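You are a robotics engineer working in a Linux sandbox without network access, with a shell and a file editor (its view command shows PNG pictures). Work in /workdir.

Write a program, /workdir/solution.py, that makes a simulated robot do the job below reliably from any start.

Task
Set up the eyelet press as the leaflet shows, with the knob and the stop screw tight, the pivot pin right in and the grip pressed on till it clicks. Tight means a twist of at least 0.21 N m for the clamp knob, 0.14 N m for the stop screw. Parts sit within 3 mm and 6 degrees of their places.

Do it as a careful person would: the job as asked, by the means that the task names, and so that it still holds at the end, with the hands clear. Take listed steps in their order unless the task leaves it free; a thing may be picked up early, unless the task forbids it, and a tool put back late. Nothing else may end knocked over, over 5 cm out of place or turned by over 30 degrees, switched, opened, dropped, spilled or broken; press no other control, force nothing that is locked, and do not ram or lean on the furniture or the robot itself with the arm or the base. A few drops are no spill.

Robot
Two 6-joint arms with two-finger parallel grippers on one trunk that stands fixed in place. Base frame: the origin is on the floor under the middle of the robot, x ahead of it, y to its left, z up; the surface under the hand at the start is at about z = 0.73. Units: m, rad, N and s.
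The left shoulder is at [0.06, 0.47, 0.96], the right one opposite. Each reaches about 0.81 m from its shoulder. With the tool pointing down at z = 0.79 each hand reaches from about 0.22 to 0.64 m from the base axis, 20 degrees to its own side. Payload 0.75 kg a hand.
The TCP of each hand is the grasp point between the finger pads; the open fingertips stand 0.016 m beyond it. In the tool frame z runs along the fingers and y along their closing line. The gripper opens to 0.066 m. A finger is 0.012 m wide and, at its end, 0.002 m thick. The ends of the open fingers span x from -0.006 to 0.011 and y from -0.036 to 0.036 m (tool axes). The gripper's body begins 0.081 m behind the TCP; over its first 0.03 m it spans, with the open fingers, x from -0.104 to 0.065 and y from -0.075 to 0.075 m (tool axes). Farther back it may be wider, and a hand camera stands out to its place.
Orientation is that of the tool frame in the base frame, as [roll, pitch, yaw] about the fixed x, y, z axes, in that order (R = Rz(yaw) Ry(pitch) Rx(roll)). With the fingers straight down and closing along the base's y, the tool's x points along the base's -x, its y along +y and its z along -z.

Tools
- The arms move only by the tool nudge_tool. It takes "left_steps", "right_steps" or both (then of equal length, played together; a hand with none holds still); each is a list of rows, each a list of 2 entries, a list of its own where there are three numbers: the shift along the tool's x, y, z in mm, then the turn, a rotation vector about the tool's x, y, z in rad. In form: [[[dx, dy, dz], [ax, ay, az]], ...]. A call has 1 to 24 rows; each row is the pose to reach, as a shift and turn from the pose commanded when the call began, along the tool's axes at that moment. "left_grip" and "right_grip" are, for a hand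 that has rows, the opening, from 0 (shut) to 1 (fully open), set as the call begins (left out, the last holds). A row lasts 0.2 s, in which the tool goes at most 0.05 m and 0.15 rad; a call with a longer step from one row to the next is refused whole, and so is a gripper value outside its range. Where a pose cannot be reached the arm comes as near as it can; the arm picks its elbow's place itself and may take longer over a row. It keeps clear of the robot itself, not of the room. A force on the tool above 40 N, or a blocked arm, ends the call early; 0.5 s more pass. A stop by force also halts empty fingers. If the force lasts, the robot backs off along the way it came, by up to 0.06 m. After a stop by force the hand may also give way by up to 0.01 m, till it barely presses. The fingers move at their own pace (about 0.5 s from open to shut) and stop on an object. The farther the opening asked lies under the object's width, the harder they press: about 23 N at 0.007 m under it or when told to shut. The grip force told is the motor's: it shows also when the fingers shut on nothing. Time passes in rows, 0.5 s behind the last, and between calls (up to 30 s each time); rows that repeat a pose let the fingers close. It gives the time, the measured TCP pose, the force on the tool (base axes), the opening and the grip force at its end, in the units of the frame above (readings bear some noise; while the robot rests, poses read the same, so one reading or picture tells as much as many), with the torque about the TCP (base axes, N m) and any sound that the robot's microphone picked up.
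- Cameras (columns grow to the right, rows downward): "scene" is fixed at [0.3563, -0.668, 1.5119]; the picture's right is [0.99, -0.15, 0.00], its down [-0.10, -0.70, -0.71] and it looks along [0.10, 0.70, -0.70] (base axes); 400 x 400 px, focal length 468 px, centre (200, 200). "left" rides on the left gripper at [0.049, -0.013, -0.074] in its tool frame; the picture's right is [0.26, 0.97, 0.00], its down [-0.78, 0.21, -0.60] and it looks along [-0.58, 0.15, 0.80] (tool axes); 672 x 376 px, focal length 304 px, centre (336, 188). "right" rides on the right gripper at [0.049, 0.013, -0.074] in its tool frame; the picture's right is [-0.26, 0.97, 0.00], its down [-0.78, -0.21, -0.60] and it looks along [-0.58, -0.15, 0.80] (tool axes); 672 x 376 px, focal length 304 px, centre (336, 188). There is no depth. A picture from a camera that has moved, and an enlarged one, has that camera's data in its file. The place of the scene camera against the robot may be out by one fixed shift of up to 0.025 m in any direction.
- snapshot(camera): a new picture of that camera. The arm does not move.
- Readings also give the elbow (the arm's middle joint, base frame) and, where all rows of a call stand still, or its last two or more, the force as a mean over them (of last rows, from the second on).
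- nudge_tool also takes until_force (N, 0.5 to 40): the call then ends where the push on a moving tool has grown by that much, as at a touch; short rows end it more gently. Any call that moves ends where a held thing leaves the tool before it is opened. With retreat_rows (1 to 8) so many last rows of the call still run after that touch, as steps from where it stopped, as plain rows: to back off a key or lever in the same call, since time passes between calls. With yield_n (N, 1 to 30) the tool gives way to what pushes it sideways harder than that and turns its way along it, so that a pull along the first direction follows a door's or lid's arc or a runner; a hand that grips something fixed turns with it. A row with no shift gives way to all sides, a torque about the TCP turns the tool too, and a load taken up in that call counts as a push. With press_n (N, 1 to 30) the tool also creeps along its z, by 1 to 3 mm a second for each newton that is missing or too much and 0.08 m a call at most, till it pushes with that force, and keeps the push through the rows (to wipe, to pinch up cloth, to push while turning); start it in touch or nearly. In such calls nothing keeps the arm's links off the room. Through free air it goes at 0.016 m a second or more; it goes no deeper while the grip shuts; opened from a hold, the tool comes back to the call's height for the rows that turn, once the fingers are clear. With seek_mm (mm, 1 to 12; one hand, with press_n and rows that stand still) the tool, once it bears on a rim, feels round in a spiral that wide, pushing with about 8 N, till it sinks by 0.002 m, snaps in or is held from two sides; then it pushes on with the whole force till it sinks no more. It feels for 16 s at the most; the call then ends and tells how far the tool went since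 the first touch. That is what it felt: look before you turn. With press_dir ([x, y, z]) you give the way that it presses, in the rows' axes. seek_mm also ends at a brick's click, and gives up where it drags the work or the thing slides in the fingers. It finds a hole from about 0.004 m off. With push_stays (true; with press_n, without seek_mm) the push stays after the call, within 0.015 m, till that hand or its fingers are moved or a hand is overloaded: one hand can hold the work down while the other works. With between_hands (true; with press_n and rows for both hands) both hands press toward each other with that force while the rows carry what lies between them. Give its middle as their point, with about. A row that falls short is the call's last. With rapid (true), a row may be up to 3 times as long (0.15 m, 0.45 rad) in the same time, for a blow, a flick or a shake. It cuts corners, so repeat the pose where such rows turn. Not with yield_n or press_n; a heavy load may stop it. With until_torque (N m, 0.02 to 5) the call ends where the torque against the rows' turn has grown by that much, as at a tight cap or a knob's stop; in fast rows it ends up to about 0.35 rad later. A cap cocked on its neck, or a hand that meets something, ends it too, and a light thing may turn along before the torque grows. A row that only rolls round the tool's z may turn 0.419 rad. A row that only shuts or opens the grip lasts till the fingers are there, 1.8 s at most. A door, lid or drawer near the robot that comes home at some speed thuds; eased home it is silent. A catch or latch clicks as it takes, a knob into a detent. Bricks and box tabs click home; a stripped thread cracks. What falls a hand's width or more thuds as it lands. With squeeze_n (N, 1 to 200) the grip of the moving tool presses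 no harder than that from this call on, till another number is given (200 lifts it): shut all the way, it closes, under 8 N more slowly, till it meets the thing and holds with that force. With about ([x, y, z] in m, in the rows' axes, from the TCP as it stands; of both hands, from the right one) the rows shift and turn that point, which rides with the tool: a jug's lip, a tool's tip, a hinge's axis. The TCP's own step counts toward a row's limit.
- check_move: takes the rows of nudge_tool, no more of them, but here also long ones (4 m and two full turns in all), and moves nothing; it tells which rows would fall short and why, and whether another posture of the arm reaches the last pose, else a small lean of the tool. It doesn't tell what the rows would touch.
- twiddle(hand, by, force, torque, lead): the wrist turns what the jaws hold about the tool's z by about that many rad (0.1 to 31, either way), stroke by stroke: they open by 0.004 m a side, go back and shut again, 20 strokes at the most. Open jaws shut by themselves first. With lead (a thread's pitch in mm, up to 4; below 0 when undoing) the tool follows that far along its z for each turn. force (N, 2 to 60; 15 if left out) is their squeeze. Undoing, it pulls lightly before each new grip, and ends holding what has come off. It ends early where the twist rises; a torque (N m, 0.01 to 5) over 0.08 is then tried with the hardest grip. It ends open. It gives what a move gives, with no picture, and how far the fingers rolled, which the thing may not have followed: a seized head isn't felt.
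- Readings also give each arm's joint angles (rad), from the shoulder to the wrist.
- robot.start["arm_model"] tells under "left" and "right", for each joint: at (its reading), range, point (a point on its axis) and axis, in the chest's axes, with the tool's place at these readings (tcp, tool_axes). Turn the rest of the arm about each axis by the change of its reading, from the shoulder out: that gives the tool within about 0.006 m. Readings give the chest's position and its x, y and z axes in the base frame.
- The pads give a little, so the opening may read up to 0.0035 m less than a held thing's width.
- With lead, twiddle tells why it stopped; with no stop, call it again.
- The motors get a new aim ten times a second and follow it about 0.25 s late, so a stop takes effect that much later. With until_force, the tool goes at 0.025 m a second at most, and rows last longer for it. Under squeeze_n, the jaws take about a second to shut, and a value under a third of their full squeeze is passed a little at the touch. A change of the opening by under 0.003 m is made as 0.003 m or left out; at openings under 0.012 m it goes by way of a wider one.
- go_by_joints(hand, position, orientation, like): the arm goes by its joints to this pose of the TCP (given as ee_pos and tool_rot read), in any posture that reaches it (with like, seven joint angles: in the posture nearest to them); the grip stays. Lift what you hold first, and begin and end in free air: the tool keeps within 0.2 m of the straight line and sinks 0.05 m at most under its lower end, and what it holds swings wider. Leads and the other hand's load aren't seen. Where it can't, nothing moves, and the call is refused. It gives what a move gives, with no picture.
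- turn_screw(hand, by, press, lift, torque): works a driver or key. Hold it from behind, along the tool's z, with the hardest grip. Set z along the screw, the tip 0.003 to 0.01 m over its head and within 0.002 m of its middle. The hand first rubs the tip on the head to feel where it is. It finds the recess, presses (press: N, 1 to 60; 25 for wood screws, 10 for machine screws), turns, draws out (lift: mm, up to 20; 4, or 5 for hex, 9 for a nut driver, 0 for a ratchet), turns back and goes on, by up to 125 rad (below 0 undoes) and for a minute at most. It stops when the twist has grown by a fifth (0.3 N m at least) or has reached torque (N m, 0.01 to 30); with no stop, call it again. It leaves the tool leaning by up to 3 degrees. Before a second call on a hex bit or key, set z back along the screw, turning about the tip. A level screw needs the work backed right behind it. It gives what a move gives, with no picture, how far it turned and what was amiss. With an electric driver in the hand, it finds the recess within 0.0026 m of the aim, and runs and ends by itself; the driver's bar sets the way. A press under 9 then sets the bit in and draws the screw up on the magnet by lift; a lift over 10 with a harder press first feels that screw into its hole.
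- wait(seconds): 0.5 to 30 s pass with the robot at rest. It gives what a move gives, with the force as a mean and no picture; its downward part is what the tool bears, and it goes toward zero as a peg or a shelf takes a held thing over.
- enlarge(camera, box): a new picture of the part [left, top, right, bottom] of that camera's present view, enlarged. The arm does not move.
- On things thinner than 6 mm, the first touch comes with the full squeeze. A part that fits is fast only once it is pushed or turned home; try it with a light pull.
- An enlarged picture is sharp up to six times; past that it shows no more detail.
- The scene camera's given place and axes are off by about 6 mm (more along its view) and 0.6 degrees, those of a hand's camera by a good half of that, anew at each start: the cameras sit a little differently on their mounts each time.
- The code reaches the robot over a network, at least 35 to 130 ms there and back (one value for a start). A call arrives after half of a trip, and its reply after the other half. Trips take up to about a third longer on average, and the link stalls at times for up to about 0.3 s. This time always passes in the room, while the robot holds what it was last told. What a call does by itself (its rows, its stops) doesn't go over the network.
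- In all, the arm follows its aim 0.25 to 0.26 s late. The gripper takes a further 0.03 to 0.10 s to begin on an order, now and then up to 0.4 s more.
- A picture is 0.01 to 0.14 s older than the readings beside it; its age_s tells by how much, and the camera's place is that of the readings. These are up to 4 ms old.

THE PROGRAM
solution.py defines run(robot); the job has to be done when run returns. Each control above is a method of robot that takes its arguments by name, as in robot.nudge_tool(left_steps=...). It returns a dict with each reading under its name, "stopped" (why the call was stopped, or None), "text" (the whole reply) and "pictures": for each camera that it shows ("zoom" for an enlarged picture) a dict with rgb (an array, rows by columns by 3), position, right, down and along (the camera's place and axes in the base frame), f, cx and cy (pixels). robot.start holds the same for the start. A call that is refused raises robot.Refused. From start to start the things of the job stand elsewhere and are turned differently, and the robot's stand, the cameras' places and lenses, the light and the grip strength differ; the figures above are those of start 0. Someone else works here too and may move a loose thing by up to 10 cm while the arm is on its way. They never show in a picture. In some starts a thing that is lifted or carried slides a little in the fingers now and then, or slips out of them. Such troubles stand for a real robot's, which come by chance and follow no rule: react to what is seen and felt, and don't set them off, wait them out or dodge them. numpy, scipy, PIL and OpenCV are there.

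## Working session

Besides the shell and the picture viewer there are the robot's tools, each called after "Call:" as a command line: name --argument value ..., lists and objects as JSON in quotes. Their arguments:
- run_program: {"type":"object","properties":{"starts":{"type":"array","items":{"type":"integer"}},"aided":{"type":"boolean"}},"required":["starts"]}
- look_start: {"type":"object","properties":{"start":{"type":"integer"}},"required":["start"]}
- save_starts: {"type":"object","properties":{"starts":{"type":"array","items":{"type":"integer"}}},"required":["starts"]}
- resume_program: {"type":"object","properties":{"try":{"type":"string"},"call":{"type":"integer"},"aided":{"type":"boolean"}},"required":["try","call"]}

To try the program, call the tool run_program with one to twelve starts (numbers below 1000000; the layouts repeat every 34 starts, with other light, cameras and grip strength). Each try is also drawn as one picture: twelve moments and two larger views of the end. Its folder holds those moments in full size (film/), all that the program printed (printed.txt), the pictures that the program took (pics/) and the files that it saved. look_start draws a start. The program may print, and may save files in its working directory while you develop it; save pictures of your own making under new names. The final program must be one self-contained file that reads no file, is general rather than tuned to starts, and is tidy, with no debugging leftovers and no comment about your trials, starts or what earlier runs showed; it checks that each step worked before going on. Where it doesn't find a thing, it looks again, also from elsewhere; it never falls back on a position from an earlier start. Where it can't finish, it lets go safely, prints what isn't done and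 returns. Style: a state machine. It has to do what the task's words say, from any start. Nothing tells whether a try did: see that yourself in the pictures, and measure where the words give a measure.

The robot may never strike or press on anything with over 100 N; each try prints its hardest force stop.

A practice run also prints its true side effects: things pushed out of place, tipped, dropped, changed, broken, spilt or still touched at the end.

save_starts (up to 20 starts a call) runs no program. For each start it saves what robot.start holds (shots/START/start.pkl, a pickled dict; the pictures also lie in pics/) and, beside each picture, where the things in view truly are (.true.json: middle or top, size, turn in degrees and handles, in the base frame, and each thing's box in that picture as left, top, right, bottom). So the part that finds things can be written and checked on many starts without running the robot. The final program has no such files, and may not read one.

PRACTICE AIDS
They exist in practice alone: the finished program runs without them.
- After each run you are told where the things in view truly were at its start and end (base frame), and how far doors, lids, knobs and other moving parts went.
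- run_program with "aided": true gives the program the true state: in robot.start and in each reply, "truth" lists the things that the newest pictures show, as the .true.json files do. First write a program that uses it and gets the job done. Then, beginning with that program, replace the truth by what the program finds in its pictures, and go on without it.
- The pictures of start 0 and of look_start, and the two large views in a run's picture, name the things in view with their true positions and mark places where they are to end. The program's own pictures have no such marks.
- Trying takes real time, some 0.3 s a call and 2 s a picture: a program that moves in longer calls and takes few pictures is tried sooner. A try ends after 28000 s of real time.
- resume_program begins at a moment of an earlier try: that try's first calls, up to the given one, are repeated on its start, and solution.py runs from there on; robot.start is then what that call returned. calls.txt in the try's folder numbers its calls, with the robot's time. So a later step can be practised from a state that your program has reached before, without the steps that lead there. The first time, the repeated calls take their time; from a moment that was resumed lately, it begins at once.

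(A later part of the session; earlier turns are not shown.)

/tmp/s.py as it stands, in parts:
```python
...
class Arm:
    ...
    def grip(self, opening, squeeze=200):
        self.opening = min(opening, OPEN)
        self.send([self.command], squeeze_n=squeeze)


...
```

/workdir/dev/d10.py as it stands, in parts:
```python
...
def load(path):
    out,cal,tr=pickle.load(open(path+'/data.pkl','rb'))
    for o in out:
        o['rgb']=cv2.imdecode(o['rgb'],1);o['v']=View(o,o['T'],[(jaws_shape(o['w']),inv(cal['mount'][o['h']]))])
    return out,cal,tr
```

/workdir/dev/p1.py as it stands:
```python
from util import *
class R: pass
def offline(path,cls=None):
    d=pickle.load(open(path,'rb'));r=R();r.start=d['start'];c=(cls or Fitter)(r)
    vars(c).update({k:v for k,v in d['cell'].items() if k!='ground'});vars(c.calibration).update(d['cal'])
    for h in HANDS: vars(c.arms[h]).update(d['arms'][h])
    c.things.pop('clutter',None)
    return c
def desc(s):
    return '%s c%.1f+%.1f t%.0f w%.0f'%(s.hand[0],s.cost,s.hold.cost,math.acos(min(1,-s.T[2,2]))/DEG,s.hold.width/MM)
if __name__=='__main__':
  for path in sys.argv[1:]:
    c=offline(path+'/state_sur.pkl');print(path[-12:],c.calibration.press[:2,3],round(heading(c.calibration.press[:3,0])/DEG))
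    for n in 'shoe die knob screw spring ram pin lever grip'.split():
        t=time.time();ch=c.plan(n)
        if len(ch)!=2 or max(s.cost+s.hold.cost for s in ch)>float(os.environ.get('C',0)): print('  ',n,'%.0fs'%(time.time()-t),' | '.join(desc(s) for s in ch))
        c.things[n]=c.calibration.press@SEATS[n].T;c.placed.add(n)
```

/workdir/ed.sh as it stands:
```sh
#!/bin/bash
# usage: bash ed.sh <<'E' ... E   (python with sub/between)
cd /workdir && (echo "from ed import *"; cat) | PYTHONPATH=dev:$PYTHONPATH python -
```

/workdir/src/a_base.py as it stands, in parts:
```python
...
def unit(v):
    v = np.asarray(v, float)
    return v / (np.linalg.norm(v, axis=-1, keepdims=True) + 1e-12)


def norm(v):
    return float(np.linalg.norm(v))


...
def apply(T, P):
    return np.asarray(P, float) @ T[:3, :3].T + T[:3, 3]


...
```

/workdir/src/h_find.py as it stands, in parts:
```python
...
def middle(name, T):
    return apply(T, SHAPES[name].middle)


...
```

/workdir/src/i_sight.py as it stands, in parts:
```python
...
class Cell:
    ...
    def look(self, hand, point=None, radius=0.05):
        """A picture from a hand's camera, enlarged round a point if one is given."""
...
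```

```bash
cd /workdir && cat src/g_arm.py | sed -n 1,192p; cd dev && python - <<'E'
from p1 import *
run='../runs/056_start216'
c=offline(run+'/state_end.pkl')
P=c.calibration.press
for m in pickle.load(open(run+'/moves.pkl','rb')):
    if 275<=m['n']<=289:
        print(m['n'],m['hand'],{k:(np.round(v,3) if k in('grip','width') else '') for k,v in m.items() if k not in('n','hand')})
E
```

```text
# -------------------------------------------------------------------- arms

OPEN, EMPTY = 0.066, 0.0025
PINCH = np.array([0.002, 0, 0.008])
PARKED = np.array([-0.5, -0.5, 2.0, 0.0, 1.6, 0.0])
# A joint rests off its command by: a constant, a share of its load, its friction, and friction that grows with the load.
LAG = np.array([[0, 0, 4, 0], [4, 2.6, 11, 1.4], [0, 2.2, 4, 1.8], [0, 8, 4.5, 3], [0, 6, 6, 2], [0, 0, 5, 0]]) * MM
LAG_SPREAD = np.array([[1, 0, 1, 0], [3, 0.7, 3, 0.4], [4, 1.5, 3, 0.8], [1, 3, 1, 2], [1, 4, 1, 2], [1, 1, 1, 1]]) * MM
STIFFNESS = np.array([90, 135, 200, 40, 80, 14])
LAG_NOISE = np.array([1.3, 1.7, 2.2, 3.5, 3.0, 3.5]) * MM
MASSES = {"shoe": 0.2, "ram": 0.15, "lever": 0.2}


class Trouble(Exception):
    """A step did not go as planned."""


def joint_load(hand, q, held):
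    """Torque about each joint of the arm's weight and that of the part it holds, if any."""
    P, axes, T = joint_frames(hand, q)
    lumps = [(2, 0.8, 0.3 * P[1] + 0.7 * P[2]), (3, 0.75, (P[2] + P[4]) / 2), (5, 0.12, P[4] + 0.045 * T[:3, 2]),
             (6, 0.7, apply(T, (-0.012, 0, -0.11)))]
    if held:
        lumps.append((6, MASSES.get(held[0], 0.03), middle(held[0], T @ held[1])))
    torque = np.zeros(6)
    for last, mass, centre in lumps:
        torque[:last] += 9.81 * mass * np.cross(centre - P[:last], axes[:last])[:, 2]
    return torque


def skid_way(hand, q, point, way):
    """The direction in which a point of the tool strays when it is held up on its way; shorter where it hardly strays."""
    moves = twists(*joint_frames(hand, q)[:2], point)[:3]
    give = moves / STIFFNESS @ moves.T @ way
    stray = way - give / (give @ way)
    return stray / max(norm(stray), 0.15)


class Arm:
    """One arm. It is told true joint angles and leads its soft joints by as much as they lag."""

    def __init__(self, robot, hand, calibration, held, arms):
        self.robot, self.hand, self.calibration, self.held, self.arms = robot, hand, calibration, held, arms
        self.lag, self.doubt = LAG.copy(), np.array([np.diag(s ** 2) for s in LAG_SPREAD])
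        self.way, self.command, self.opening, self.told, self.heard = np.zeros(6), None, OPEN, OPEN, ""
        self.read(robot.start)
        self.aim, self.stated_mount, self.looks, self.drift = self.q, CAMERA[hand], 0, np.zeros(3)

    def read(self, reply):
        self.reply, self.width = reply, round(float(reply[self.hand + "_grip_width"]), 4)
        R = Rotation.from_euler("xyz", reply[self.hand + "_tool_rot"]).as_matrix()
        self.q, self.stated = np.delete(reply[self.hand + "_joint angles"], 2), pose(R, reply[self.hand + "_ee_pos"])
        self.read_pose(self.stated)
        self.heard += " ".join(line for line in reply.get("text", "").splitlines() if line.startswith("heard"))

    def clicked(self):
        return "snap" in self.heard or "click" in self.heard

    def read_pose(self, T):
        q = inverse(self.hand, T, self.q)
        if q is not None and np.abs(q - self.q).max() < 0.2:
            self.q = q

    def read_camera(self, picture):
        """Takes a later reading of the arm from the camera's pose that is stated with a picture."""
        axes = np.c_[picture["right"], picture["down"], picture["along"]]
        camera, self.looks = pose(Rotation.from_matrix(axes).as_matrix(), picture["position"]), self.looks + 1
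        self.stated_mount = blend(self.stated_mount, inv(self.stated) @ camera, 1 / self.looks)
        self.read_pose(camera @ inv(self.stated_mount))

    def angles(self):
        return self.calibration.true_angles(self.hand, self.q)

    def tool(self):
        return forward(self.hand, self.angles())

    def camera(self):
        return self.tool() @ self.calibration.mount[self.hand]

    def lag_terms(self, q, way):
        load = joint_load(self.hand, q, self.held.get(self.hand))
        return np.c_[np.ones(6), load, -way, -way * np.abs(load)]

    def at_ease(self):
        """The command under which the arm stays where it is and presses on nothing."""
        return self.q - (self.lag_terms(self.q, np.zeros(6)) * self.lag).sum(1)

    def reset(self):
        """Sets the motors' command outright, as it is not known at first or after either arm was stopped."""
        self.command = self.at_ease()
        T = forward(self.hand, self.command)
        try:
            self.read(self.robot.go_by_joints(hand=self.hand, position=T[:3, 3].tolist(), like=np.insert(self.command, 2, 0).tolist(),
                                              orientation=Rotation.from_matrix(T[:3, :3]).as_euler("xyz").tolist()))
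        except self.robot.Refused:
            self.command = self.q
        self.aim, self.way = self.q, np.zeros(6)

    def relax(self):
        self.send([self.at_ease()])
        self.aim, self.way = self.q, np.zeros(6)

    def send(self, commands, **options):
        """Plays motor commands as rows, once the fingers have moved; tells why they were cut short, if they were."""
        poses, last = [self.command] * int(self.opening != self.told), self.command
        self.told = self.opening
        for command in commands:
            d, w = gap(forward(self.hand, last), forward(self.hand, command))
            n = int(max(norm(d) / 0.045, norm(w) / 0.135)) + 1
            poses += list(np.linspace(last, command, n + 1)[1:])
            last = command
        for first in range(0, len(poses), 24):
            back, batch = inv(forward(self.hand, self.command)), poses[first:first + 24]
            steps = [back @ forward(self.hand, q) for q in batch]
            rows = [[(T[:3, 3] / MM).tolist(), rotvec(T[:3, :3]).tolist()] for T in steps]
            self.read(self.robot.nudge_tool(**{self.hand + "_steps": rows, self.hand + "_grip": self.opening / OPEN}, **options))
            self.command = batch[-1]
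            reason = self.reply["stopped"] or "out of reach" in self.reply["text"] and "a pose was out of reach"
            if reason:
                self.arms[OTHER[self.hand]].reset()
                self.reset()
                return reason
        return None

    def follow(self, path, pace=0.035, free=True, push=(0, 0, 0), **options):
        """Goes through true postures, so far a row; a free move, one that touches nothing, teaches the lag."""
        start = self.q if free else self.aim
        commands, last = [], start
        for posture in path:
            posture = self.calibration.motor_angles(self.hand, posture)
            n = int(norm((posture - last) * LEVERS) / pace) + 1
            for q in np.linspace(last, posture, n + 1)[1:]:
                way = np.clip(self.way + (posture - last) / n / LAG_NOISE, -1, 1)
                if np.abs(way - self.way)[:3].max() > 1 and norm(posture - last) / n > 0.006:
                    here = q - (posture - last) / n
                    commands.append(here - (self.lag_terms(here, 0.8 * way) * self.lag).sum(1))
                self.way = way
                commands.append(q - (self.lag_terms(q, way) * self.lag).sum(1))
            last = posture
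        points, axes, T = joint_frames(self.hand, last)
        commands = list(commands + np.dot(push, twists(points, axes, apply(T, PINCH))[:3]) / STIFFNESS)
        end, self.aim = commands.pop(), last
        before = commands[-1] if commands else self.command
        reason = self.send(commands + [before + (end - before) * s for s in (0.6, 0.88, 1, 1)], **options)
        if free and not reason and norm(gap(forward(self.hand, self.q), T)[0]) > 0.022:
            reason = "it ended far from its aim"
            self.reset()
        if free and reason:
            raise Trouble("the " + self.hand + " arm was stopped: " + reason.split("): ")[-1].split(";")[0])
        if free:
            self.learn(norm(last - start))
        return reason

    def learn(self, travel):
        terms = self.lag_terms(self.q, self.way)
        for j in range(6):
            self.doubt[j, 0, 0] += (LAG_SPREAD[j, 0] * (0.35 + min(travel, 1))) ** 2
            gain = self.doubt[j] @ terms[j] / (terms[j] @ self.doubt[j] @ terms[j] + LAG_NOISE[j] ** 2)
            self.lag[j] += gain * np.clip(self.q[j] - self.aim[j], -0.015, 0.015)
            self.doubt[j] -= np.outer(gain, terms[j] @ self.doubt[j])
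        self.lag = np.clip(self.lag, LAG - 5 * LAG_SPREAD, LAG + 5 * LAG_SPREAD)

    def postures(self, poses, start=None):
        """True joint angles along straight lines through the poses."""
        q = self.calibration.true_angles(self.hand, self.aim) if start is None else start
        path, last = [], forward(self.hand, q)
        for T in poses:
            d, w = gap(last, T)
            n = int(max(norm(d) / 0.015, norm(w) / 0.1)) + 1
            for i in range(1, n + 1):
                ahead = inverse(self.hand, blend(last, T, i / n), q)
                if ahead is None or np.abs(ahead - q).max() > 0.9 or not comfortable(ahead, -0.08):
                    raise Trouble("the " + self.hand + " arm cannot follow a line")
                path.append(q := ahead)
            last = T
        return path

    def line(self, *poses, pace=0.008, free=True, **options):
        return self.follow(self.postures(poses, self.angles() if free else None), pace, free, **options)

    def settle(self, T, point=(0, 0, 0.008), limit=0.0006, tries=5):
        """Repeats a move until a point of the tool is within limit (one, or one for each base axis) of its place."""
        for _ in range(tries):
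            if norm((apply(T, point) - apply(self.tool(), point)) / limit) < 1 and norm(gap(T, self.tool())[1]) < DEG:
                return
            self.line(T)

    def grip(self, opening, squeeze=200):
        self.opening = min(opening, OPEN)
        self.send([self.command], squeeze_n=squeeze)
275 left {'n0': '', 'free': '', 'pace': '', 'push': '', 'q0': '', 'c0': '', 'q': '', 'c': '', 'aim': '', 'way': '', 'lag': '', 'held': '', 'stopped': '', 'raw': '', 'F': '', 'M': '', 't': ''}
277 left {'n0': '', 'free': '', 'pace': '', 'push': '', 'q0': '', 'c0': '', 'q': '', 'c': '', 'aim': '', 'way': '', 'lag': '', 'held': '', 'stopped': '', 'raw': '', 'F': '', 'M': '', 't': ''}
279 left {'n0': '', 'free': '', 'pace': '', 'push': '', 'q0': '', 'c0': '', 'q': '', 'c': '', 'aim': '', 'way': '', 'lag': '', 'held': '', 'stopped': '', 'raw': '', 'F': '', 'M': '', 't': ''}
281 left {'n0': '', 'free': '', 'pace': '', 'push': '', 'q0': '', 'c0': '', 'q': '', 'c': '', 'aim': '', 'way': '', 'lag': '', 'held': '', 'stopped': '', 'raw': '', 'F': '', 'M': '', 't': ''}
284 right {'n0': '', 'free': '', 'pace': '', 'push': '', 'q0': '', 'c0': '', 'q': '', 'c': '', 'aim': '', 'way': '', 'lag': '', 'held': '', 'stopped': '', 'raw': '', 'F': '', 'M': '', 't': ''}
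288 left {'n0': '', 'free': '', 'pace': '', 'push': '', 'q0': '', 'c0': '', 'q': '', 'c': '', 'aim': '', 'way': '', 'lag': '', 'held': '', 'stopped': '', 'raw': '', 'F': '', 'M': '', 't': ''}
```

```bash
cd /workdir && grep -n "def withdraw" -A42 src/k_work.py src/i_sight.py | cut -d- -f3- | cut -c1-170; sed -n 130,165p src/j_hold.py; cat dev/hooks.py | head -120 | grep -n "MOVED" -B22 -A3 | cut -c1-170
```

```text
src/i_sight.py:43:    def withdraw(self, hand):
        """Goes out of a tight spot in a straight line, as far as the arm can, with the fingers open unless they carry a part."""
        if hand in self.way_out:
            arm, (T, shift, opening) = self.arms[hand], self.way_out.pop(hand)
            if hand not in self.held and arm.told < opening:
                arm.relax()
                arm.grip(opening)
            left = norm(shift) - gap(T, arm.tool())[0] @ unit(shift)
            for length in np.arange(left, 0.004, -0.01):
                with contextlib.suppress(Trouble):
                    arm.line(shifted(arm.tool(), unit(shift) * length), pace=0.01, free=False)
                    return

    def travel(self, hand, q, margin=0.025):
        """Takes an arm to a posture through free space, more slowly with a part in hand; fingers that lack room open only there."""
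        arm, opening = self.arms[hand], self.arms[hand].opening
        self.withdraw(hand)
        if opening > arm.told and self.space(hand).room(arm.angles()) < 0.004:
            arm.opening = arm.told
        path = None if q is None else self.space(hand).route(arm.angles(), q, margin)
        if path is None:
            raise Trouble("the " + hand + " arm finds no free way")
        arm.follow(path, 0.02 if hand in self.held else 0.035)
        if opening > arm.opening:
            arm.grip(opening)

    def waiting(self, hand):
        """A posture out of the other arm's way; a hand that carries something stays low over the bench."""
        for z, x in itertools.product((0.08, 0.12, 0.18) * (hand in self.held), (-0.08, -0.02, -0.14)):
            spot = apply(self.calibration.press, (x, -0.27 * SIDE[hand], z))
            q = inverse(hand, pose(tool_axes(heading(spot - SHOULDER[hand]), 0.15), spot))
            if comfortable(q) and self.space(hand).room(q) > 0.025:
                return q
        return PARKED

    def park(self, hand):
        if hand != self.steadying and norm(self.arms[hand].angles() - self.waiting(hand)) > 0.2:
            self.travel(hand, self.waiting(hand))

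    def look(self, hand, point=None, radius=0.05):
        """A picture from a hand's camera, enlarged round a point if one is given."""
        arm = self.arms[hand]
        if point is None:

    def screwed(self, angle):
        """The stance after the part has been turned clockwise."""
        return Stance(self.hand, self.hold, turned(self.T, -EZ * angle, self.place.P[:3, 3]), self.place)

    def passage(self, space, shifts, width):
        """The worst cost met when the tool is shifted so."""
        worst, last, slack = 0.0, self.q, self.hold.slack
        for d in shifts:
            q = inverse(self.hand, shifted(self.T, d))
            if not comfortable(q, slack) or np.abs(q - last).max() > 0.8:
                return math.inf
            worst, last = max(worst, space.crowding(q, width, self.hold.least) + strain(q, slack) - strain(self.q, slack)), q
            if worst == math.inf:
                break
        return worst

    def blinded(self, space, name):
        """Whether a thing hides the part from the hand's camera while it is held before its seat."""
        T = shifted(self.T, self.place.exits[0])
        return any(shape.hides(apply(back @ T, [PINCH]), apply(back @ T, CAMERA[self.hand][:3, 3]), 0).any()
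                   for shape, back, _ in space.obstacles if shape is SHAPES[name])

    def check(self, space):
        """Adds the cost of nearby things, and settles how wide the fingers open and how the empty hand comes and goes."""
        self.checked, space = True, copy.copy(space)
        space.rival, space.unbrushed = space.rival or self.place.rival, self.place.seated and SHAPES["press"]
        extra, self.opening = min((space.crowding(self.q, self.hold.width + play, self.hold.least) + cost, self.hold.width + play)
                                  for play, cost in ((0.02, 0), (0.012, 0.5), (0.007, 2)))
        if extra < math.inf:
            ways = [(-self.T[:3, 2], 0), (unit(EZ - self.T[:3, 1] * self.T[2, 1]), 0.7)]
            coming, self.back = min(((self.passage(space, np.outer((0.012, 0.03, 0.06), way), self.opening) + cost, way)
                                     for way, cost in ways), key=lambda option: option[0])
            stops = [np.zeros(3)] + self.place.exits
            shifts = [d for a, b in zip(stops, stops[1:]) for d in np.linspace(a, b, int(norm(b - a) / 0.025) + 2)]
            extra += (coming + self.passage(space, shifts, self.hold.width)) / 2
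3-import os,time,pickle,traceback
4-np.set_printoptions(precision=2,suppress=True,linewidth=170)
5-class DEV: calls=0;t0=time.time();n=0;log=open('log.txt','w',buffering=1);truth={};simt=0;rt=0
6-def note(*a):
7-    print('[%d]'%DEV.calls,*[('%.3g'%v if abs(v)<100 else '%.1f'%v) if isinstance(v,(float,np.floating)) else v for v in a],file=DEV.log)
8-def show(tag,view,items=(),others=(),on=True):
9-    if not on: return
10-    im=(255*(view.rgb/255.)**(1/1.5)).astype(np.uint8)
11-    cols=[(255,255,0),(0,255,0),(255,0,255),(0,255,255),(255,0,0),(255,255,255)]
12-    for k,(shape,T) in enumerate(items):
13-        for u,v in np.rint(view.project(apply(T,shape.P[view.samples(shape,T,others,3000)]))[0]).astype(int): im[v,u]=cols[k%6]
14-    os.makedirs('dbg',exist_ok=True);DEV.n+=1;cv2.imwrite('dbg/%04d_%03d_%s.jpg'%(DEV.calls,DEV.n,tag),im[...,::-1],[1,92])
15-class Spy:
16-    def __init__(s,r): s.__dict__['r']=r
17-    def __getattr__(s,k):
18-        a=getattr(s.r,k)
19-        if k in('start','Refused'): return a
20-        def f(**kw):
21-            DEV.calls+=1;t=time.time();r=a(**kw);DEV.rt+=time.time()-t
22-            for t in r.get('truth') or []:
23-                o=DEV.truth.get(t['name']);c=getattr(DEV,'cell',None);n=NT.get(t['name'])
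24-                if o and c and n and c.calibration.press is not None and not c.holder(n) and not o.get('held') and (norm(np.subtract(o['centre'],t['centre']))>.0015 or
25:                    note('MOVED',n,'by',np.subtract(t['centre'],o['centre'])@c.calibration.press[:3,:3]/MM,'tilt',o['tilt'],t['tilt'],'since',o['at'])
26-                DEV.truth[t['name']]=dict(t,at=DEV.calls,held=bool(c and n and c.holder(n)))
27-            if r.get('stopped'): note('STOPPED',k,r['stopped'])
28-            if k not in('snapshot','enlarge'):
```

```bash
cd /workdir && cat dev/drops.py; python dev/drops.py | tail -75 | cut -c1-150; sed -n 28,40p dev/hooks.py | cut -c1-200
```

```text
import glob,re,sys,numpy as np
rows=[]
for d in sorted(glob.glob('runs/04[6-9]_start*')+glob.glob('runs/05*_start*')):
    try: L=open(d+'/log.txt').read().split('\n')
    except Exception: continue
    for i,l in enumerate(L):
        if 'STATE releasing knob' in l:
            c=[m for m in L[max(i-4,0):i] if 'centre' in m]
            if not c: continue
            v=[float(x) for x in re.findall(r'-?\d+\.\d*',c[-1].split('centre')[1])]
            n=int(l[1:].split(']')[0]);after=[m for m in L[i:i+25] if m and m[0]=='[' and int(m[1:].split(']')[0])<=n+8]
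            die=any('MOVED die' in m for m in after);k=[m for m in after if 'MOVED knob' in m]
            plan=[m for m in L[:i] if 'PLAN knob' in m][-1].split('knob')[1]
            f=[m for m in L[:i] if 'gripped knob' in m][-1].split()[-2:]
            rows.append((die,d[5:8]+'_'+d.split('start')[1],v[1:3],v[4:7],plan,f,re.sub(' +',' ',k[0].split('by')[1].split('since')[0]) if k else ''))
print(len(rows),sum(r[0] for r in rows))
for r in rows:
    if r[0]: print(*r[1:])
ok=np.array([r[2]+r[3] for r in rows if not r[0]]);print(ok.mean(0).round(2),ok.std(0).round(2))
import collections;print(collections.Counter((r[1][:3],r[0]) for r in rows))
96 8
050_68 [0.66, 0.3] [0.19, -0.29, 1.65]  l c3.6+0.0 t80 ['26.6', '32.5']  [ 0.73 -1.21 -7. ] tilt 0 0 
053_73 [-0.57, -0.02] [0.08, -0.2, -1.99]  r c0.3+0.0 t40 ['26.4', '33.2']  [ 0. 0. -5.] tilt 0 0 
054_140 [-0.68, -0.64] [-0.38, -0.01, -1.43]  l c0.5+0.0 t50 ['26.2', '29.3']  [-28.31 83.81 -23. ] tilt 0 90 
054_152 [-0.02, 0.49] [0.29, 0.13, 0.92]  l c1.6+0.0 t59 ['26.4', '26.8']  [-1.2 -1.89 -7. ] tilt 1 0 
055_149 [-0.69, -0.7] [-0.47, 0.08, 0.55]  l c1.2+0.0 t70 ['26.4', '31.1']  [-3.7 3.37 -4. ] tilt 1 11 
055_178 [-0.61, 0.29] [-0.1, 0.01, 1.28]  l c0.5+0.0 t51 ['26.3', '32.6']  [ 0.87 -1.11 -7. ] tilt 1 0 
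055_187 [-0.49, 0.0] [-0.02, 0.37, 1.74]  l c2.4+0.0 t60 ['26.4', '33.1']  [-0.41 -1.96 -9. ] tilt 1 0 
056_216 [0.25, -0.24] [0.27, 0.05, -0.18]  l c1.2+0.0 t50 ['26.4', '33']  [-0.2 -0.98 2. ] tilt 0 1 
[ 0.01  0.12 -0.   -0.05 -0.08] [0.41 0.45 0.24 0.23 1.11]
Counter({('049', False): 12, ('051', False): 12, ('056', False): 11, ('050', False): 10, ('054', False): 10, ('055', False): 10, ('047', False): 8, ('
            if k not in('snapshot','enlarge'):
                ex=[l for l in r['text'].split('\n') if not l.startswith(('time_s','left_','right_','chest','left joints','right joints','stops so far','stopped in'))]
                if ex: note('TEXT',ex)
            return r
        return f
def dump(cell,tag,extra=None):
    r=cell.robot;cell.robot=None
    for a in cell.arms.values(): a.robot=None
    d=dict(cell={k:v for k,v in vars(cell).items() if k not in('arms','calibration','robot','stances','stance','pickups','booked')},cal=vars(cell.calibration),arms={h:{k:v for k,v in vars(a).items() i
    pickle.dump(d,open('state_%s.pkl'%tag,'wb'));note('DUMP',tag,'real',round(time.time()-DEV.t0),'robot',round(DEV.rt))
    cell.robot=r
    for a in cell.arms.values(): a.robot=r
def restore(robot,cls,path):
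```

```bash
cd /workdir && for r in 056_start216 055_start178 055_start187 055_start149 054_start152 054_start140 053_start73; do echo $r $(grep -m1 "STATE releasing knob" runs/$r/log.txt); done; cat > solution.py <<'E'
def run(robot):
    hand = "left" if 0.02 < robot.start["left_grip_width"] < 0.03 else "right"
    a = robot.snapshot(camera=hand)
    r = robot.nudge_tool(**{hand + "_steps": [[[0, 0, 0], [0, 0, 0]]] * 2, hand + "_grip": 0.7}, squeeze_n=200)
    b = robot.snapshot(camera=hand)
    for x in (a, b):
        print([(t["name"][-4:], [round(v * 1000) for v in t["centre"]], t["tilt"]) for t in x["truth"] if t["name"][-4:] in ("knob", " die", "shoe")])
E
```

```text
056_start216 [282] STATE releasing knob
055_start178 [224] STATE releasing knob
055_start187 [163] STATE releasing knob
055_start149 [236] STATE releasing knob
054_start152 [212] STATE releasing knob
054_start140 [248] STATE releasing knob
053_start73 [371] STATE releasing knob
```

Call:
resume_program --try "056_start216" --call 282 --aided true

```text
start 216: the program ran to its end; ended at 624 s after 3 calls; force stops 0; side effects: none; picture: runs/057_start216/film.png
truly, at the start (base frame, m): die shoe middle [0.366, 0.25, 0.735], turned 102.0 degrees; eyelet die middle [0.637, 0.032, 0.742], turned -174.0 degrees; return spring middle [0.55, 0.238, 0.743], turned -116.0 degrees; press ram middle [0.441, 0.131, 0.797], turned -42.0 degrees; press lever middle [0.644, -0.336, 0.762], turned 134.0 degrees; pivot pin middle [0.583, -0.267, 0.755], turned -101.0 degrees; clamp knob middle [0.615, 0.076, 0.744], turned -67.0 degrees; stop screw middle [0.437, 0.073, 0.753], turned -68.0 degrees; lever grip middle [0.566, -0.371, 0.759], turned -102.0 degrees; tooling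 rack middle [0.421, 0.066, 0.752], turned -42.0 degrees; rewind button middle [0.371, 0.398, 0.747], turned -79.0 degrees; brake ring middle [0.428, 0.409, 0.751], turned -79.0 degrees; small parts board middle [0.395, 0.428, 0.741], turned -79.0 degrees; button spring middle [0.361, 0.45, 0.745], turned -79.0 degrees; spring drum middle [0.417, 0.461, 0.746], turned -79.0 degrees
truly, at the end (base frame, m): die shoe middle [0.498, -0.133, 0.749], turned -79.0 degrees; eyelet die middle [0.531, -0.126, 0.756], turned 112.0 degrees; return spring middle [0.55, 0.238, 0.743], turned -116.0 degrees; press lever middle [0.644, -0.336, 0.762], turned 134.0 degrees; pivot pin middle [0.583, -0.267, 0.755], turned -101.0 degrees; clamp knob middle [0.472, -0.138, 0.761], turned 130.0 degrees; lever grip middle [0.566, -0.371, 0.759], turned -102.0 degrees; tooling rack middle [0.421, 0.066, 0.752], turned -42.0 degrees; lever rest middle [0.604, -0.333, 0.742], turned -101.0 degrees; eyelet press leaflet middle [0.796, 0.048, 0.863], turned -78.0 degrees
[('shoe', [499, -133, 749], 0), (' die', [531, -126, 756], 0), ('knob', [473, -137, 767], 0)]
[('shoe', [498, -133, 749], 0), (' die', [531, -126, 756], 0), ('knob', [472, -138, 761], 0)]
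```

Call:
resume_program --try "055_start178" --call 224 --aided true

```text
start 178: the program ran to its end; ended at 531 s after 3 calls; force stops 0; side effects: none; picture: runs/058_start178/film.png
truly, at the start (base frame, m): die shoe middle [0.341, -0.14, 0.735], turned 31.0 degrees; eyelet die middle [0.367, 0.142, 0.742], turned -7.0 degrees; return spring middle [0.271, 0.296, 0.743], turned -27.0 degrees; press ram middle [0.492, 0.338, 0.797], turned -90.0 degrees; press lever middle [0.62, -0.186, 0.762], turned 150.0 degrees; pivot pin middle [0.542, -0.137, 0.755], turned -85.0 degrees; clamp knob middle [0.466, 0.166, 0.744], turned 113.0 degrees; stop screw middle [0.417, 0.396, 0.746], turned 93.0 degrees; lever grip middle [0.555, -0.242, 0.759], turned -85.0 degrees; tooling rack middle [0.43, 0.311, 0.752], turned -90.0 degrees; lever rest middle [0.581, -0.194, 0.742], turned -85.0 degrees
truly, at the end (base frame, m): die shoe middle [0.455, 0.017, 0.749], turned -83.0 degrees; eyelet die middle [0.489, 0.017, 0.762], turned -89.0 degrees; return spring middle [0.271, 0.296, 0.743], turned -27.0 degrees; press ram middle [0.492, 0.338, 0.797], turned -90.0 degrees; press lever middle [0.62, -0.186, 0.762], turned 150.0 degrees; pivot pin middle [0.542, -0.137, 0.755], turned -85.0 degrees; clamp knob middle [0.429, 0.014, 0.761], turned -141.0 degrees; stop screw middle [0.417, 0.396, 0.746], turned 93.0 degrees; lever grip middle [0.555, -0.242, 0.759], turned -85.0 degrees; lever rest middle [0.581, -0.194, 0.742], turned -85.0 degrees; tooling rack middle [0.43, 0.311, 0.752], turned -90.0 degrees; eyelet press leaflet middle [0.782, 0.067, 0.863], turned -90.0 degrees; board cover middle [0.515, -0.56, 0.743], turned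 7.0 degrees
[('shoe', [455, 17, 749], 0), (' die', [488, 22, 756], 0), ('knob', [429, 14, 769], 1)]
[('shoe', [455, 17, 749], 0), (' die', [489, 17, 762], 25), ('knob', [429, 14, 761], 0)]
```

Call:
resume_program --try "055_start187" --call 163 --aided true

```text
start 187: the program ran to its end; ended at 391 s after 3 calls; force stops 0; side effects: none; picture: runs/059_start187/film.png
truly, at the start (base frame, m): die shoe middle [0.242, 0.116, 0.735], turned 52.0 degrees; eyelet die middle [0.419, 0.479, 0.742], turned -79.0 degrees; return spring middle [0.24, 0.051, 0.743], turned -115.0 degrees; press ram middle [0.33, 0.451, 0.797], turned -72.0 degrees; press lever middle [0.452, -0.078, 0.762], turned 134.0 degrees; pivot pin middle [0.39, -0.009, 0.755], turned -101.0 degrees; clamp knob middle [0.426, 0.317, 0.744], turned 51.0 degrees; stop screw middle [0.291, 0.256, 0.741], turned 36.0 degrees; lever grip middle [0.374, -0.113, 0.759], turned -101.0 degrees; lever rest middle [0.411, -0.075, 0.742], turned -101.0 degrees; tooling rack middle [0.279, 0.405, 0.752], turned -72.0 degrees
truly, at the end (base frame, m): die shoe middle [0.348, 0.108, 0.749], turned -78.0 degrees; eyelet die middle [0.38, 0.114, 0.756], turned -135.0 degrees; return spring middle [0.24, 0.051, 0.743], turned -115.0 degrees; press lever middle [0.452, -0.078, 0.762], turned 134.0 degrees; pivot pin middle [0.39, -0.009, 0.755], turned -101.0 degrees; clamp knob middle [0.321, 0.102, 0.761], turned -106.0 degrees; stop screw middle [0.291, 0.256, 0.741], turned 36.0 degrees; lever grip middle [0.374, -0.113, 0.759], turned -101.0 degrees; lever rest middle [0.411, -0.075, 0.742], turned -101.0 degrees; tooling rack middle [0.279, 0.405, 0.752], turned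 -72.0 degrees; eyelet press leaflet middle [0.663, 0.163, 0.863], turned -87.0 degrees; board cover middle [0.453, -0.463, 0.743], turned 12.0 degrees
[('shoe', [348, 108, 749], 0), (' die', [380, 114, 756], 0), ('knob', [321, 103, 770], 1)]
[('shoe', [348, 108, 749], 0), (' die', [380, 114, 756], 0), ('knob', [321, 102, 761], 0)]
```

Call:
resume_program --try "055_start149" --call 236 --aided true

```text
start 149: the program ran to its end; ended at 533 s after 3 calls; force stops 0; side effects: none; picture: runs/060_start149/film.png
truly, at the start (base frame, m): die shoe middle [0.375, 0.177, 0.735], turned 56.0 degrees; eyelet die middle [0.334, 0.284, 0.742], turned -132.0 degrees; return spring middle [0.296, 0.148, 0.743], turned -63.0 degrees; press ram middle [0.486, 0.452, 0.797], turned -93.0 degrees; press lever middle [0.474, -0.103, 0.762], turned 150.0 degrees; pivot pin middle [0.396, -0.054, 0.755], turned -85.0 degrees; clamp knob middle [0.476, 0.268, 0.744], turned 6.0 degrees; stop screw middle [0.442, 0.31, 0.741], turned 103.0 degrees; lever grip middle [0.408, -0.158, 0.759], turned -85.0 degrees; lever rest middle [0.435, -0.111, 0.742], turned -85.0 degrees; tooling rack middle [0.423, 0.428, 0.752], turned -93.0 degrees; eyelet press leaflet middle [0.68, 0.094, 0.863], turned -90.0 degrees
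truly, at the end (base frame, m): die shoe middle [0.459, 0.111, 0.749], turned -84.0 degrees; eyelet die middle [0.492, 0.114, 0.756], turned 173.0 degrees; return spring middle [0.296, 0.148, 0.743], turned -63.0 degrees; press ram middle [0.486, 0.452, 0.797], turned -93.0 degrees; press lever middle [0.474, -0.103, 0.762], turned 150.0 degrees; clamp knob middle [0.432, 0.108, 0.761], turned -159.0 degrees; stop screw middle [0.442, 0.31, 0.741], turned 103.0 degrees; lever rest middle [0.435, -0.111, 0.742], turned -85.0 degrees; eyelet press leaflet middle [0.68, 0.094, 0.863], turned -90.0 degrees; tooling rack middle [0.423, 0.428, 0.752], turned -93.0 degrees; board cover middle [0.507, -0.467, 0.743], turned 6.0 degrees
[('shoe', [459, 111, 749], 0), (' die', [492, 114, 756], 0), ('knob', [431, 108, 768], 0)]
[('shoe', [459, 111, 749], 0), (' die', [492, 114, 756], 0), ('knob', [432, 108, 761], 0)]
```

```bash
cd /workdir && bash ed.sh <<'E'
sub('l_','''        """Brings the knob, and the shoe's hole in which it hangs, right over the thread, so that it can drop in by itself.
''','''        """Draws the shoe's hole right over the thread with the knob that hangs in it, and lets the knob drop in from the middle.
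''')
sub('l_','''            if max(norm(tip[:2]), norm(hole) - 0.0005) < 0.00042 + 0.000015 * attempt:
                return stance
            arm.drift = arm.drift - 0.35 * (tip + hole / 2 * (norm(hole) > 0.0009))
''','''            astray = norm(hole) > 0.00032 + 0.00002 * attempt
            if not astray and norm(tip[:2]) < 0.00042 + 0.00001 * attempt:
                arm.grip(stance.opening)
                return stance
            arm.drift = arm.drift - 0.35 * (tip + unit(hole) * 0.00085 if astray else tip)
''')
sub('l_','''        for attempt in range(30):
            views = [self.look(hand, apply(press, (-0.04''','''        for attempt in range(40):
            views = [self.look(hand, apply(press, (-0.04''')
E
grep -n "def measure(" -B42 -A32 src/i_sight.py src/m_secure.py | cut -d- -f3- | cut -c1-170; cat dev/t10.py
```

```text
# ------------------------------------------------------ checking and securing

class Finisher(Fitter):
    """Checks parts that are in their seats, and drives them home."""

    def shortfall(self, name):
        """How far a part in its seat still has to go."""
        return (SEATS[name].T[:3, 3] - apply(inv(self.frame(name)), self.things[name][:3, 3])) @ SEATS[name].way

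    def sway(self):
        """The shift that would bring the grip to the middle of the lever's sideways play."""
        press = self.calibration.press
        return -press[:3, 0] * middle("grip", inv(press) @ self.things["grip"])[0]

    def fit_seated(self, hand, name, views, least, within=math.inf):
        """Fits a part on the line of its way in; tells whether it is there, straight and within so much of its seat."""
        shape, seat, frame, others = SHAPES[name], SEATS[name], self.frame(name), self.screens(hand, [name])
        turn = (0.005, 0.005, 0.015) if name == "shoe" else (0.03, 0.03, 0.6 if name in SPINS else 0.03)
        prior = spread(0.0003 if name == "lever" else 0.0008 + 0.004 * np.abs(seat.way), turn, frame[:3, :3])
        rough = [view.crop(middle(name, frame @ seat.T), shape.radius + 0.025, 2200) for view in views[1::2]]
        distances = (0, 0.003, 0.006, 0.009, self.shortfall(name))
        starts = [spun(seat.before(frame, d), a * DEG) for d in distances if d < within for a in SPINS.get(name, (0,))]
        if name == "lever":
            starts = [turned(starts[0], EZ * a * DEG, starts[0][:3, 3]) for a in (0, -2, 2)]
        fits = [(fit_edges(shape, T, rough, prior, others, (4, 3, 2), most=300), T) for T in starts]
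        fit, start = max(fits, key=lambda pair: pair[0].support)
        fit = fit_edges(shape, fit.T, views, prior, others, (3, 2, 1.3), start)
        off = gap(frame @ seat.T, fit.T)[0] @ frame[:3, :3]
        astray = max(norm(np.cross(off, seat.way)), off @ seat.way)
        straight = astray < 0.003 and norm(swing(start[:3, 2], fit.T[:3, 2])) < 6 * DEG
        there = merit(fit) > least and straight and -off @ seat.way < within
        note("seated", name, merit(fit), fit.count, off / MM, swing(start[:3, 2], fit.T[:3, 2]) / DEG, colour_share(name, fit.T, views[-1], self.neutral[hand]))
        show("seated_" + name, views[-1], [(shape, fit.T)], others)
        if there:
            self.things[name] = fit.T
        return there

src/m_secure.py:40:    def measure(self, name, hand, within):
        """Sees a part and the press in the same pictures, from other sides if need be; tells whether it is in its seat.

        How the lever and its grip are swung shows only from above.
        """
        seat, radius = SEATS[name], SHAPES[name].radius
        place = self.frame(name) @ seat.T
        spot = apply(place, {"shoe": (-0.05, 0, 0.012), "grip": -EZ * 0.01}.get(name, EZ * PINCHES[name][0][0] * MM))
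        for eye in [eye for eye in (hand, OTHER[hand], hand) if eye != self.steadying]:
            views = []
            self.park(OTHER[eye])
            for side in [EZ] * (name in ("lever", "grip")) + [self.broadside(eye, name, spot)]:
                if self.visit(eye, spot, 0.18 + radius / 2, side + self.rng.normal(size=3) * 0.1, without=SEATS, room=0.025):
                    pair = [self.look(eye), self.look(eye, middle(name, place), radius + 0.025)]
                    views += pair if self.sight_press(eye, pair) else []
            framed = views and (seat.host == "press" or self.fit_seated(eye, seat.host, views, 0.4))
            if framed and self.fit_seated(eye, name, views, 0.54, within):
                return True
        return False

    def stroke(self, sweep, height, squeeze):
        """Grips a head, turns it through a sweep, opens and turns back; tells the turns made and the twist felt at their end."""
        hand, arm = sweep[0].hand, self.arms[sweep[0].hand]
        path = arm.postures([shifted(stance.T, EZ * height) for stance in sweep])
        arm.opening = 0
        stopped = arm.follow(path[1:], pace=1, free=False, push=-EZ, squeeze_n=squeeze)
        reached = int(np.argmin([norm(q - arm.angles()) for q in path]))
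        twist = (arm.reply[hand + "_torque"] + np.cross(gap(sweep[0].place.P, arm.tool())[0], arm.reply[hand + "_ft_force"]))[2]
        note("stroke", height / MM, reached, len(path) - 1, arm.width / MM, twist, arm.reply[hand + "_torque"][2], arm.reply[hand + "_ft_force"])
        if abs(arm.width - sweep[0].hold.width) > 0.005:
            raise Trouble("the fingers missed the head that they were to turn")
        arm.opening = sweep[0].opening
        arm.follow(path[max(reached - 1, 0)::-1], pace=1, squeeze_n=200)
def verdict(c):
    B=inv(c.calibration.press);out=[]
    for n in SEATS:
        t=DEV.truth.get(TN[n])
        if t: out.append('%s %s'%(n,np.round((apply(B,t['centre'])-middle(n,SEATS[n].T))/MM).astype(int)))
    note('VERDICT',*out)
class DevJob(Job):
    def fetching(self):
        if not hasattr(self,'dumped'): self.dumped=1;dump(self,'sur',DEV.truth)
        return Job.fetching(self)
    def checking(self):
        n=self.part
        try: return Job.checking(self)
        finally: tr(self,n)
def run(robot):
    robot=Spy(robot);c=DEV.cell=DevJob(robot)
    try: c.run()
    except Exception: note(traceback.format_exc());print('CRASH')
    verdict(c);note('END t',c.arms['left'].reply['time_s'],dict(c.troubles));dump(c,'end',DEV.truth);pickle.dump(DEV.moves,open('moves.pkl','wb'))
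```

```bash
cd /workdir && cat dev/t11.py; sed -n 38,52p dev/hooks.py | cut -c1-260; grep -n "def frame" -A12 src/*.py | cut -d- -f3-; grep -n "def way_back" -A22 src/*.py | cut -d- -f3-;  grep -n "def poke" -A24 src/m_secure.py | cut -d- -f2-
```

```text
class DevJob(Job):
    faked=False
    def tightening(self):
        if not self.faked:
            self.faked=True;self.part='die';return self.clearing
        return self.finishing
def run(robot):
    robot=Spy(robot);c=DEV.cell=DevJob(robot)
    try: c.run()
    except Exception: note(traceback.format_exc());print('CRASH')
    cell.robot=r
    for a in cell.arms.values(): a.robot=r
def restore(robot,cls,path):
    d=pickle.load(open(path,'rb'));robot.r.start=d['start'];cell=cls(robot)
    vars(cell).update(d['cell']);vars(cell.calibration).update(d['cal'])
    for h in HANDS: vars(cell.arms[h]).update(d['arms'][h],held=cell.held)
    DEV.calls=d['calls'];return cell,d['extra']
TN={'die':'eyelet die','knob':'clamp knob','screw':'stop screw','spring':'return spring','ram':'press ram','pin':'pivot pin','grip':'lever grip','lever':'press lever','shoe':'die shoe','rack':'tooling rack','rest':'lever rest'}
NT={v:k for k,v in TN.items()}
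def start_no(): return int(os.getcwd().split('start')[1].split('_')[0])
def tr(c,n):
    t=DEV.truth.get(TN[n])
    if t: note('TRUE',n,apply(inv(c.calibration.press),t['centre'])/MM,'yaw',t['yaw'],'tilt',t['tilt'],'')
def ft(c,h,tag=''):
    r=c.arms[h].reply;R=c.calibration.press[:3,:3];a=c.arms[h]
src/k_work.py:26:    def frame(self, name):
        """The press's pose as it is implied by what a part goes into."""
        host, press = SEATS[name].host, self.calibration.press
        if host not in self.placed:
            return press
        return matched(host, self.things[host], press @ SEATS[host].T) @ inv(SEATS[host].T)

    def ground(self):
        """The edges of the stretch of bench on which things have been seen to stand."""
        corners = [apply(T, np.vstack(SHAPES[n].pieces)[::3])[:, :2] for n, T in self.things.items() if n in RESTS]
        corners += [self.trodden, apply(self.calibration.press, [(-0.2, -0.12, 0), (-0.2, 0.25, 0), (0.05, 0, 0)])[:, :2]]
        hull = ConvexHull(np.vstack(corners))
        self.trodden = hull.points[hull.vertices]
src/k_work.py:77:    def way_back(self, name):
        """The shift that takes a part out of its seat, or None if it is not in there."""
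        seat, frame = SEATS[name], self.frame(name)
        way, d = frame[:3, :3] @ seat.way, gap(matched(name, self.things[name], frame @ seat.T), frame @ seat.T)[0]
        return way * (d @ way - seat.entry) if -0.004 < d @ way < seat.rim and norm(np.cross(d, way)) < 0.004 else None

    def resting_place(self, name):
        """Where a part lies. It leaves its seat the way it came, and near the press it is lifted no higher than need be."""
        T = self.things[name]
        if self.way_back(name) is not None:
            return Place(T, [self.way_back(name)], slant=0.75, turn=-12 * DEG * (name in TWISTS and T[2, 2] > 0.995))
        cramped = SHAPES["press"].distance(apply(inv(self.calibration.press), [middle(name, T)]))[0] < 0.03
        lift = EZ * 0.05 if name == "ram" else EZ * (0.022 if name == "knob" else 0.013) if cramped else LIFT
        return Place(T, [lift], slant=0.75, rolls=np.array([0, -8, 8, -15, 15] if name == "lever" else [0]) * DEG)

    def plan(self, name, aside=False, without=(), drop=0.0):
        """Stances that bring a part to its seat, or only out of the way; more places on the bench are tried as need be."""
        frame, seat = self.frame(name), SEATS[name]
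        hand = self.holder(name)
        held = hand and (hand, Hold(squared(name, self.held[hand][1]), self.arms[hand].width + 0.001, planned=False))
        spaces = self.spaces(name, *without)
        out, chain = frame[:3, :3] @ seat.way * (seat.release - seat.entry), []
        for count in (0, 1, 4):
100:    def poke(self, name, forces):
        """Presses a part home with shut fingertips, harder and harder; tells whether it clicked."""
        stance = best_poke(name, self.things[name], self.spaces(name))
        if stance is None:
            self.make_room(name)
            return False
        hand, arm, out = stance.hand, self.arms[stance.hand], stance.place.exits[0]
        self.approach(hand, stance.T, out, 0)
        arm.settle(shifted(stance.T, unit(out) * 0.003), limit=0.001)
        T, arm.heard = shifted(stance.T, -unit(out) * self.shortfall(name)), ""
        aim = T
        for force in forces:
            stopped = arm.line(aim, free=False, pace=0.003, push=-unit(out) * force)
            stray = gap(arm.tool(), T)[0]
            note("poke", force, -stray @ self.calibration.press[:3, :3] / MM, np.array(arm.reply[hand + "_ft_force"]) @ self.calibration.press[:3, :3])
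            if stopped or arm.clicked() or norm(stray) > 0.007:
                break
            aim = shifted(aim, stray - unit(out) * (stray @ unit(out)))
        arm.relax()
        self.withdraw(hand)
        return arm.clicked()

    def straighten(self):
        """Swings the lever straight by shutting the fingers lightly round the place where the grip belongs."""
        stance = best_grasp("grip", shifted(self.things["grip"], self.sway()), [], self.spaces("grip"))[1]
```

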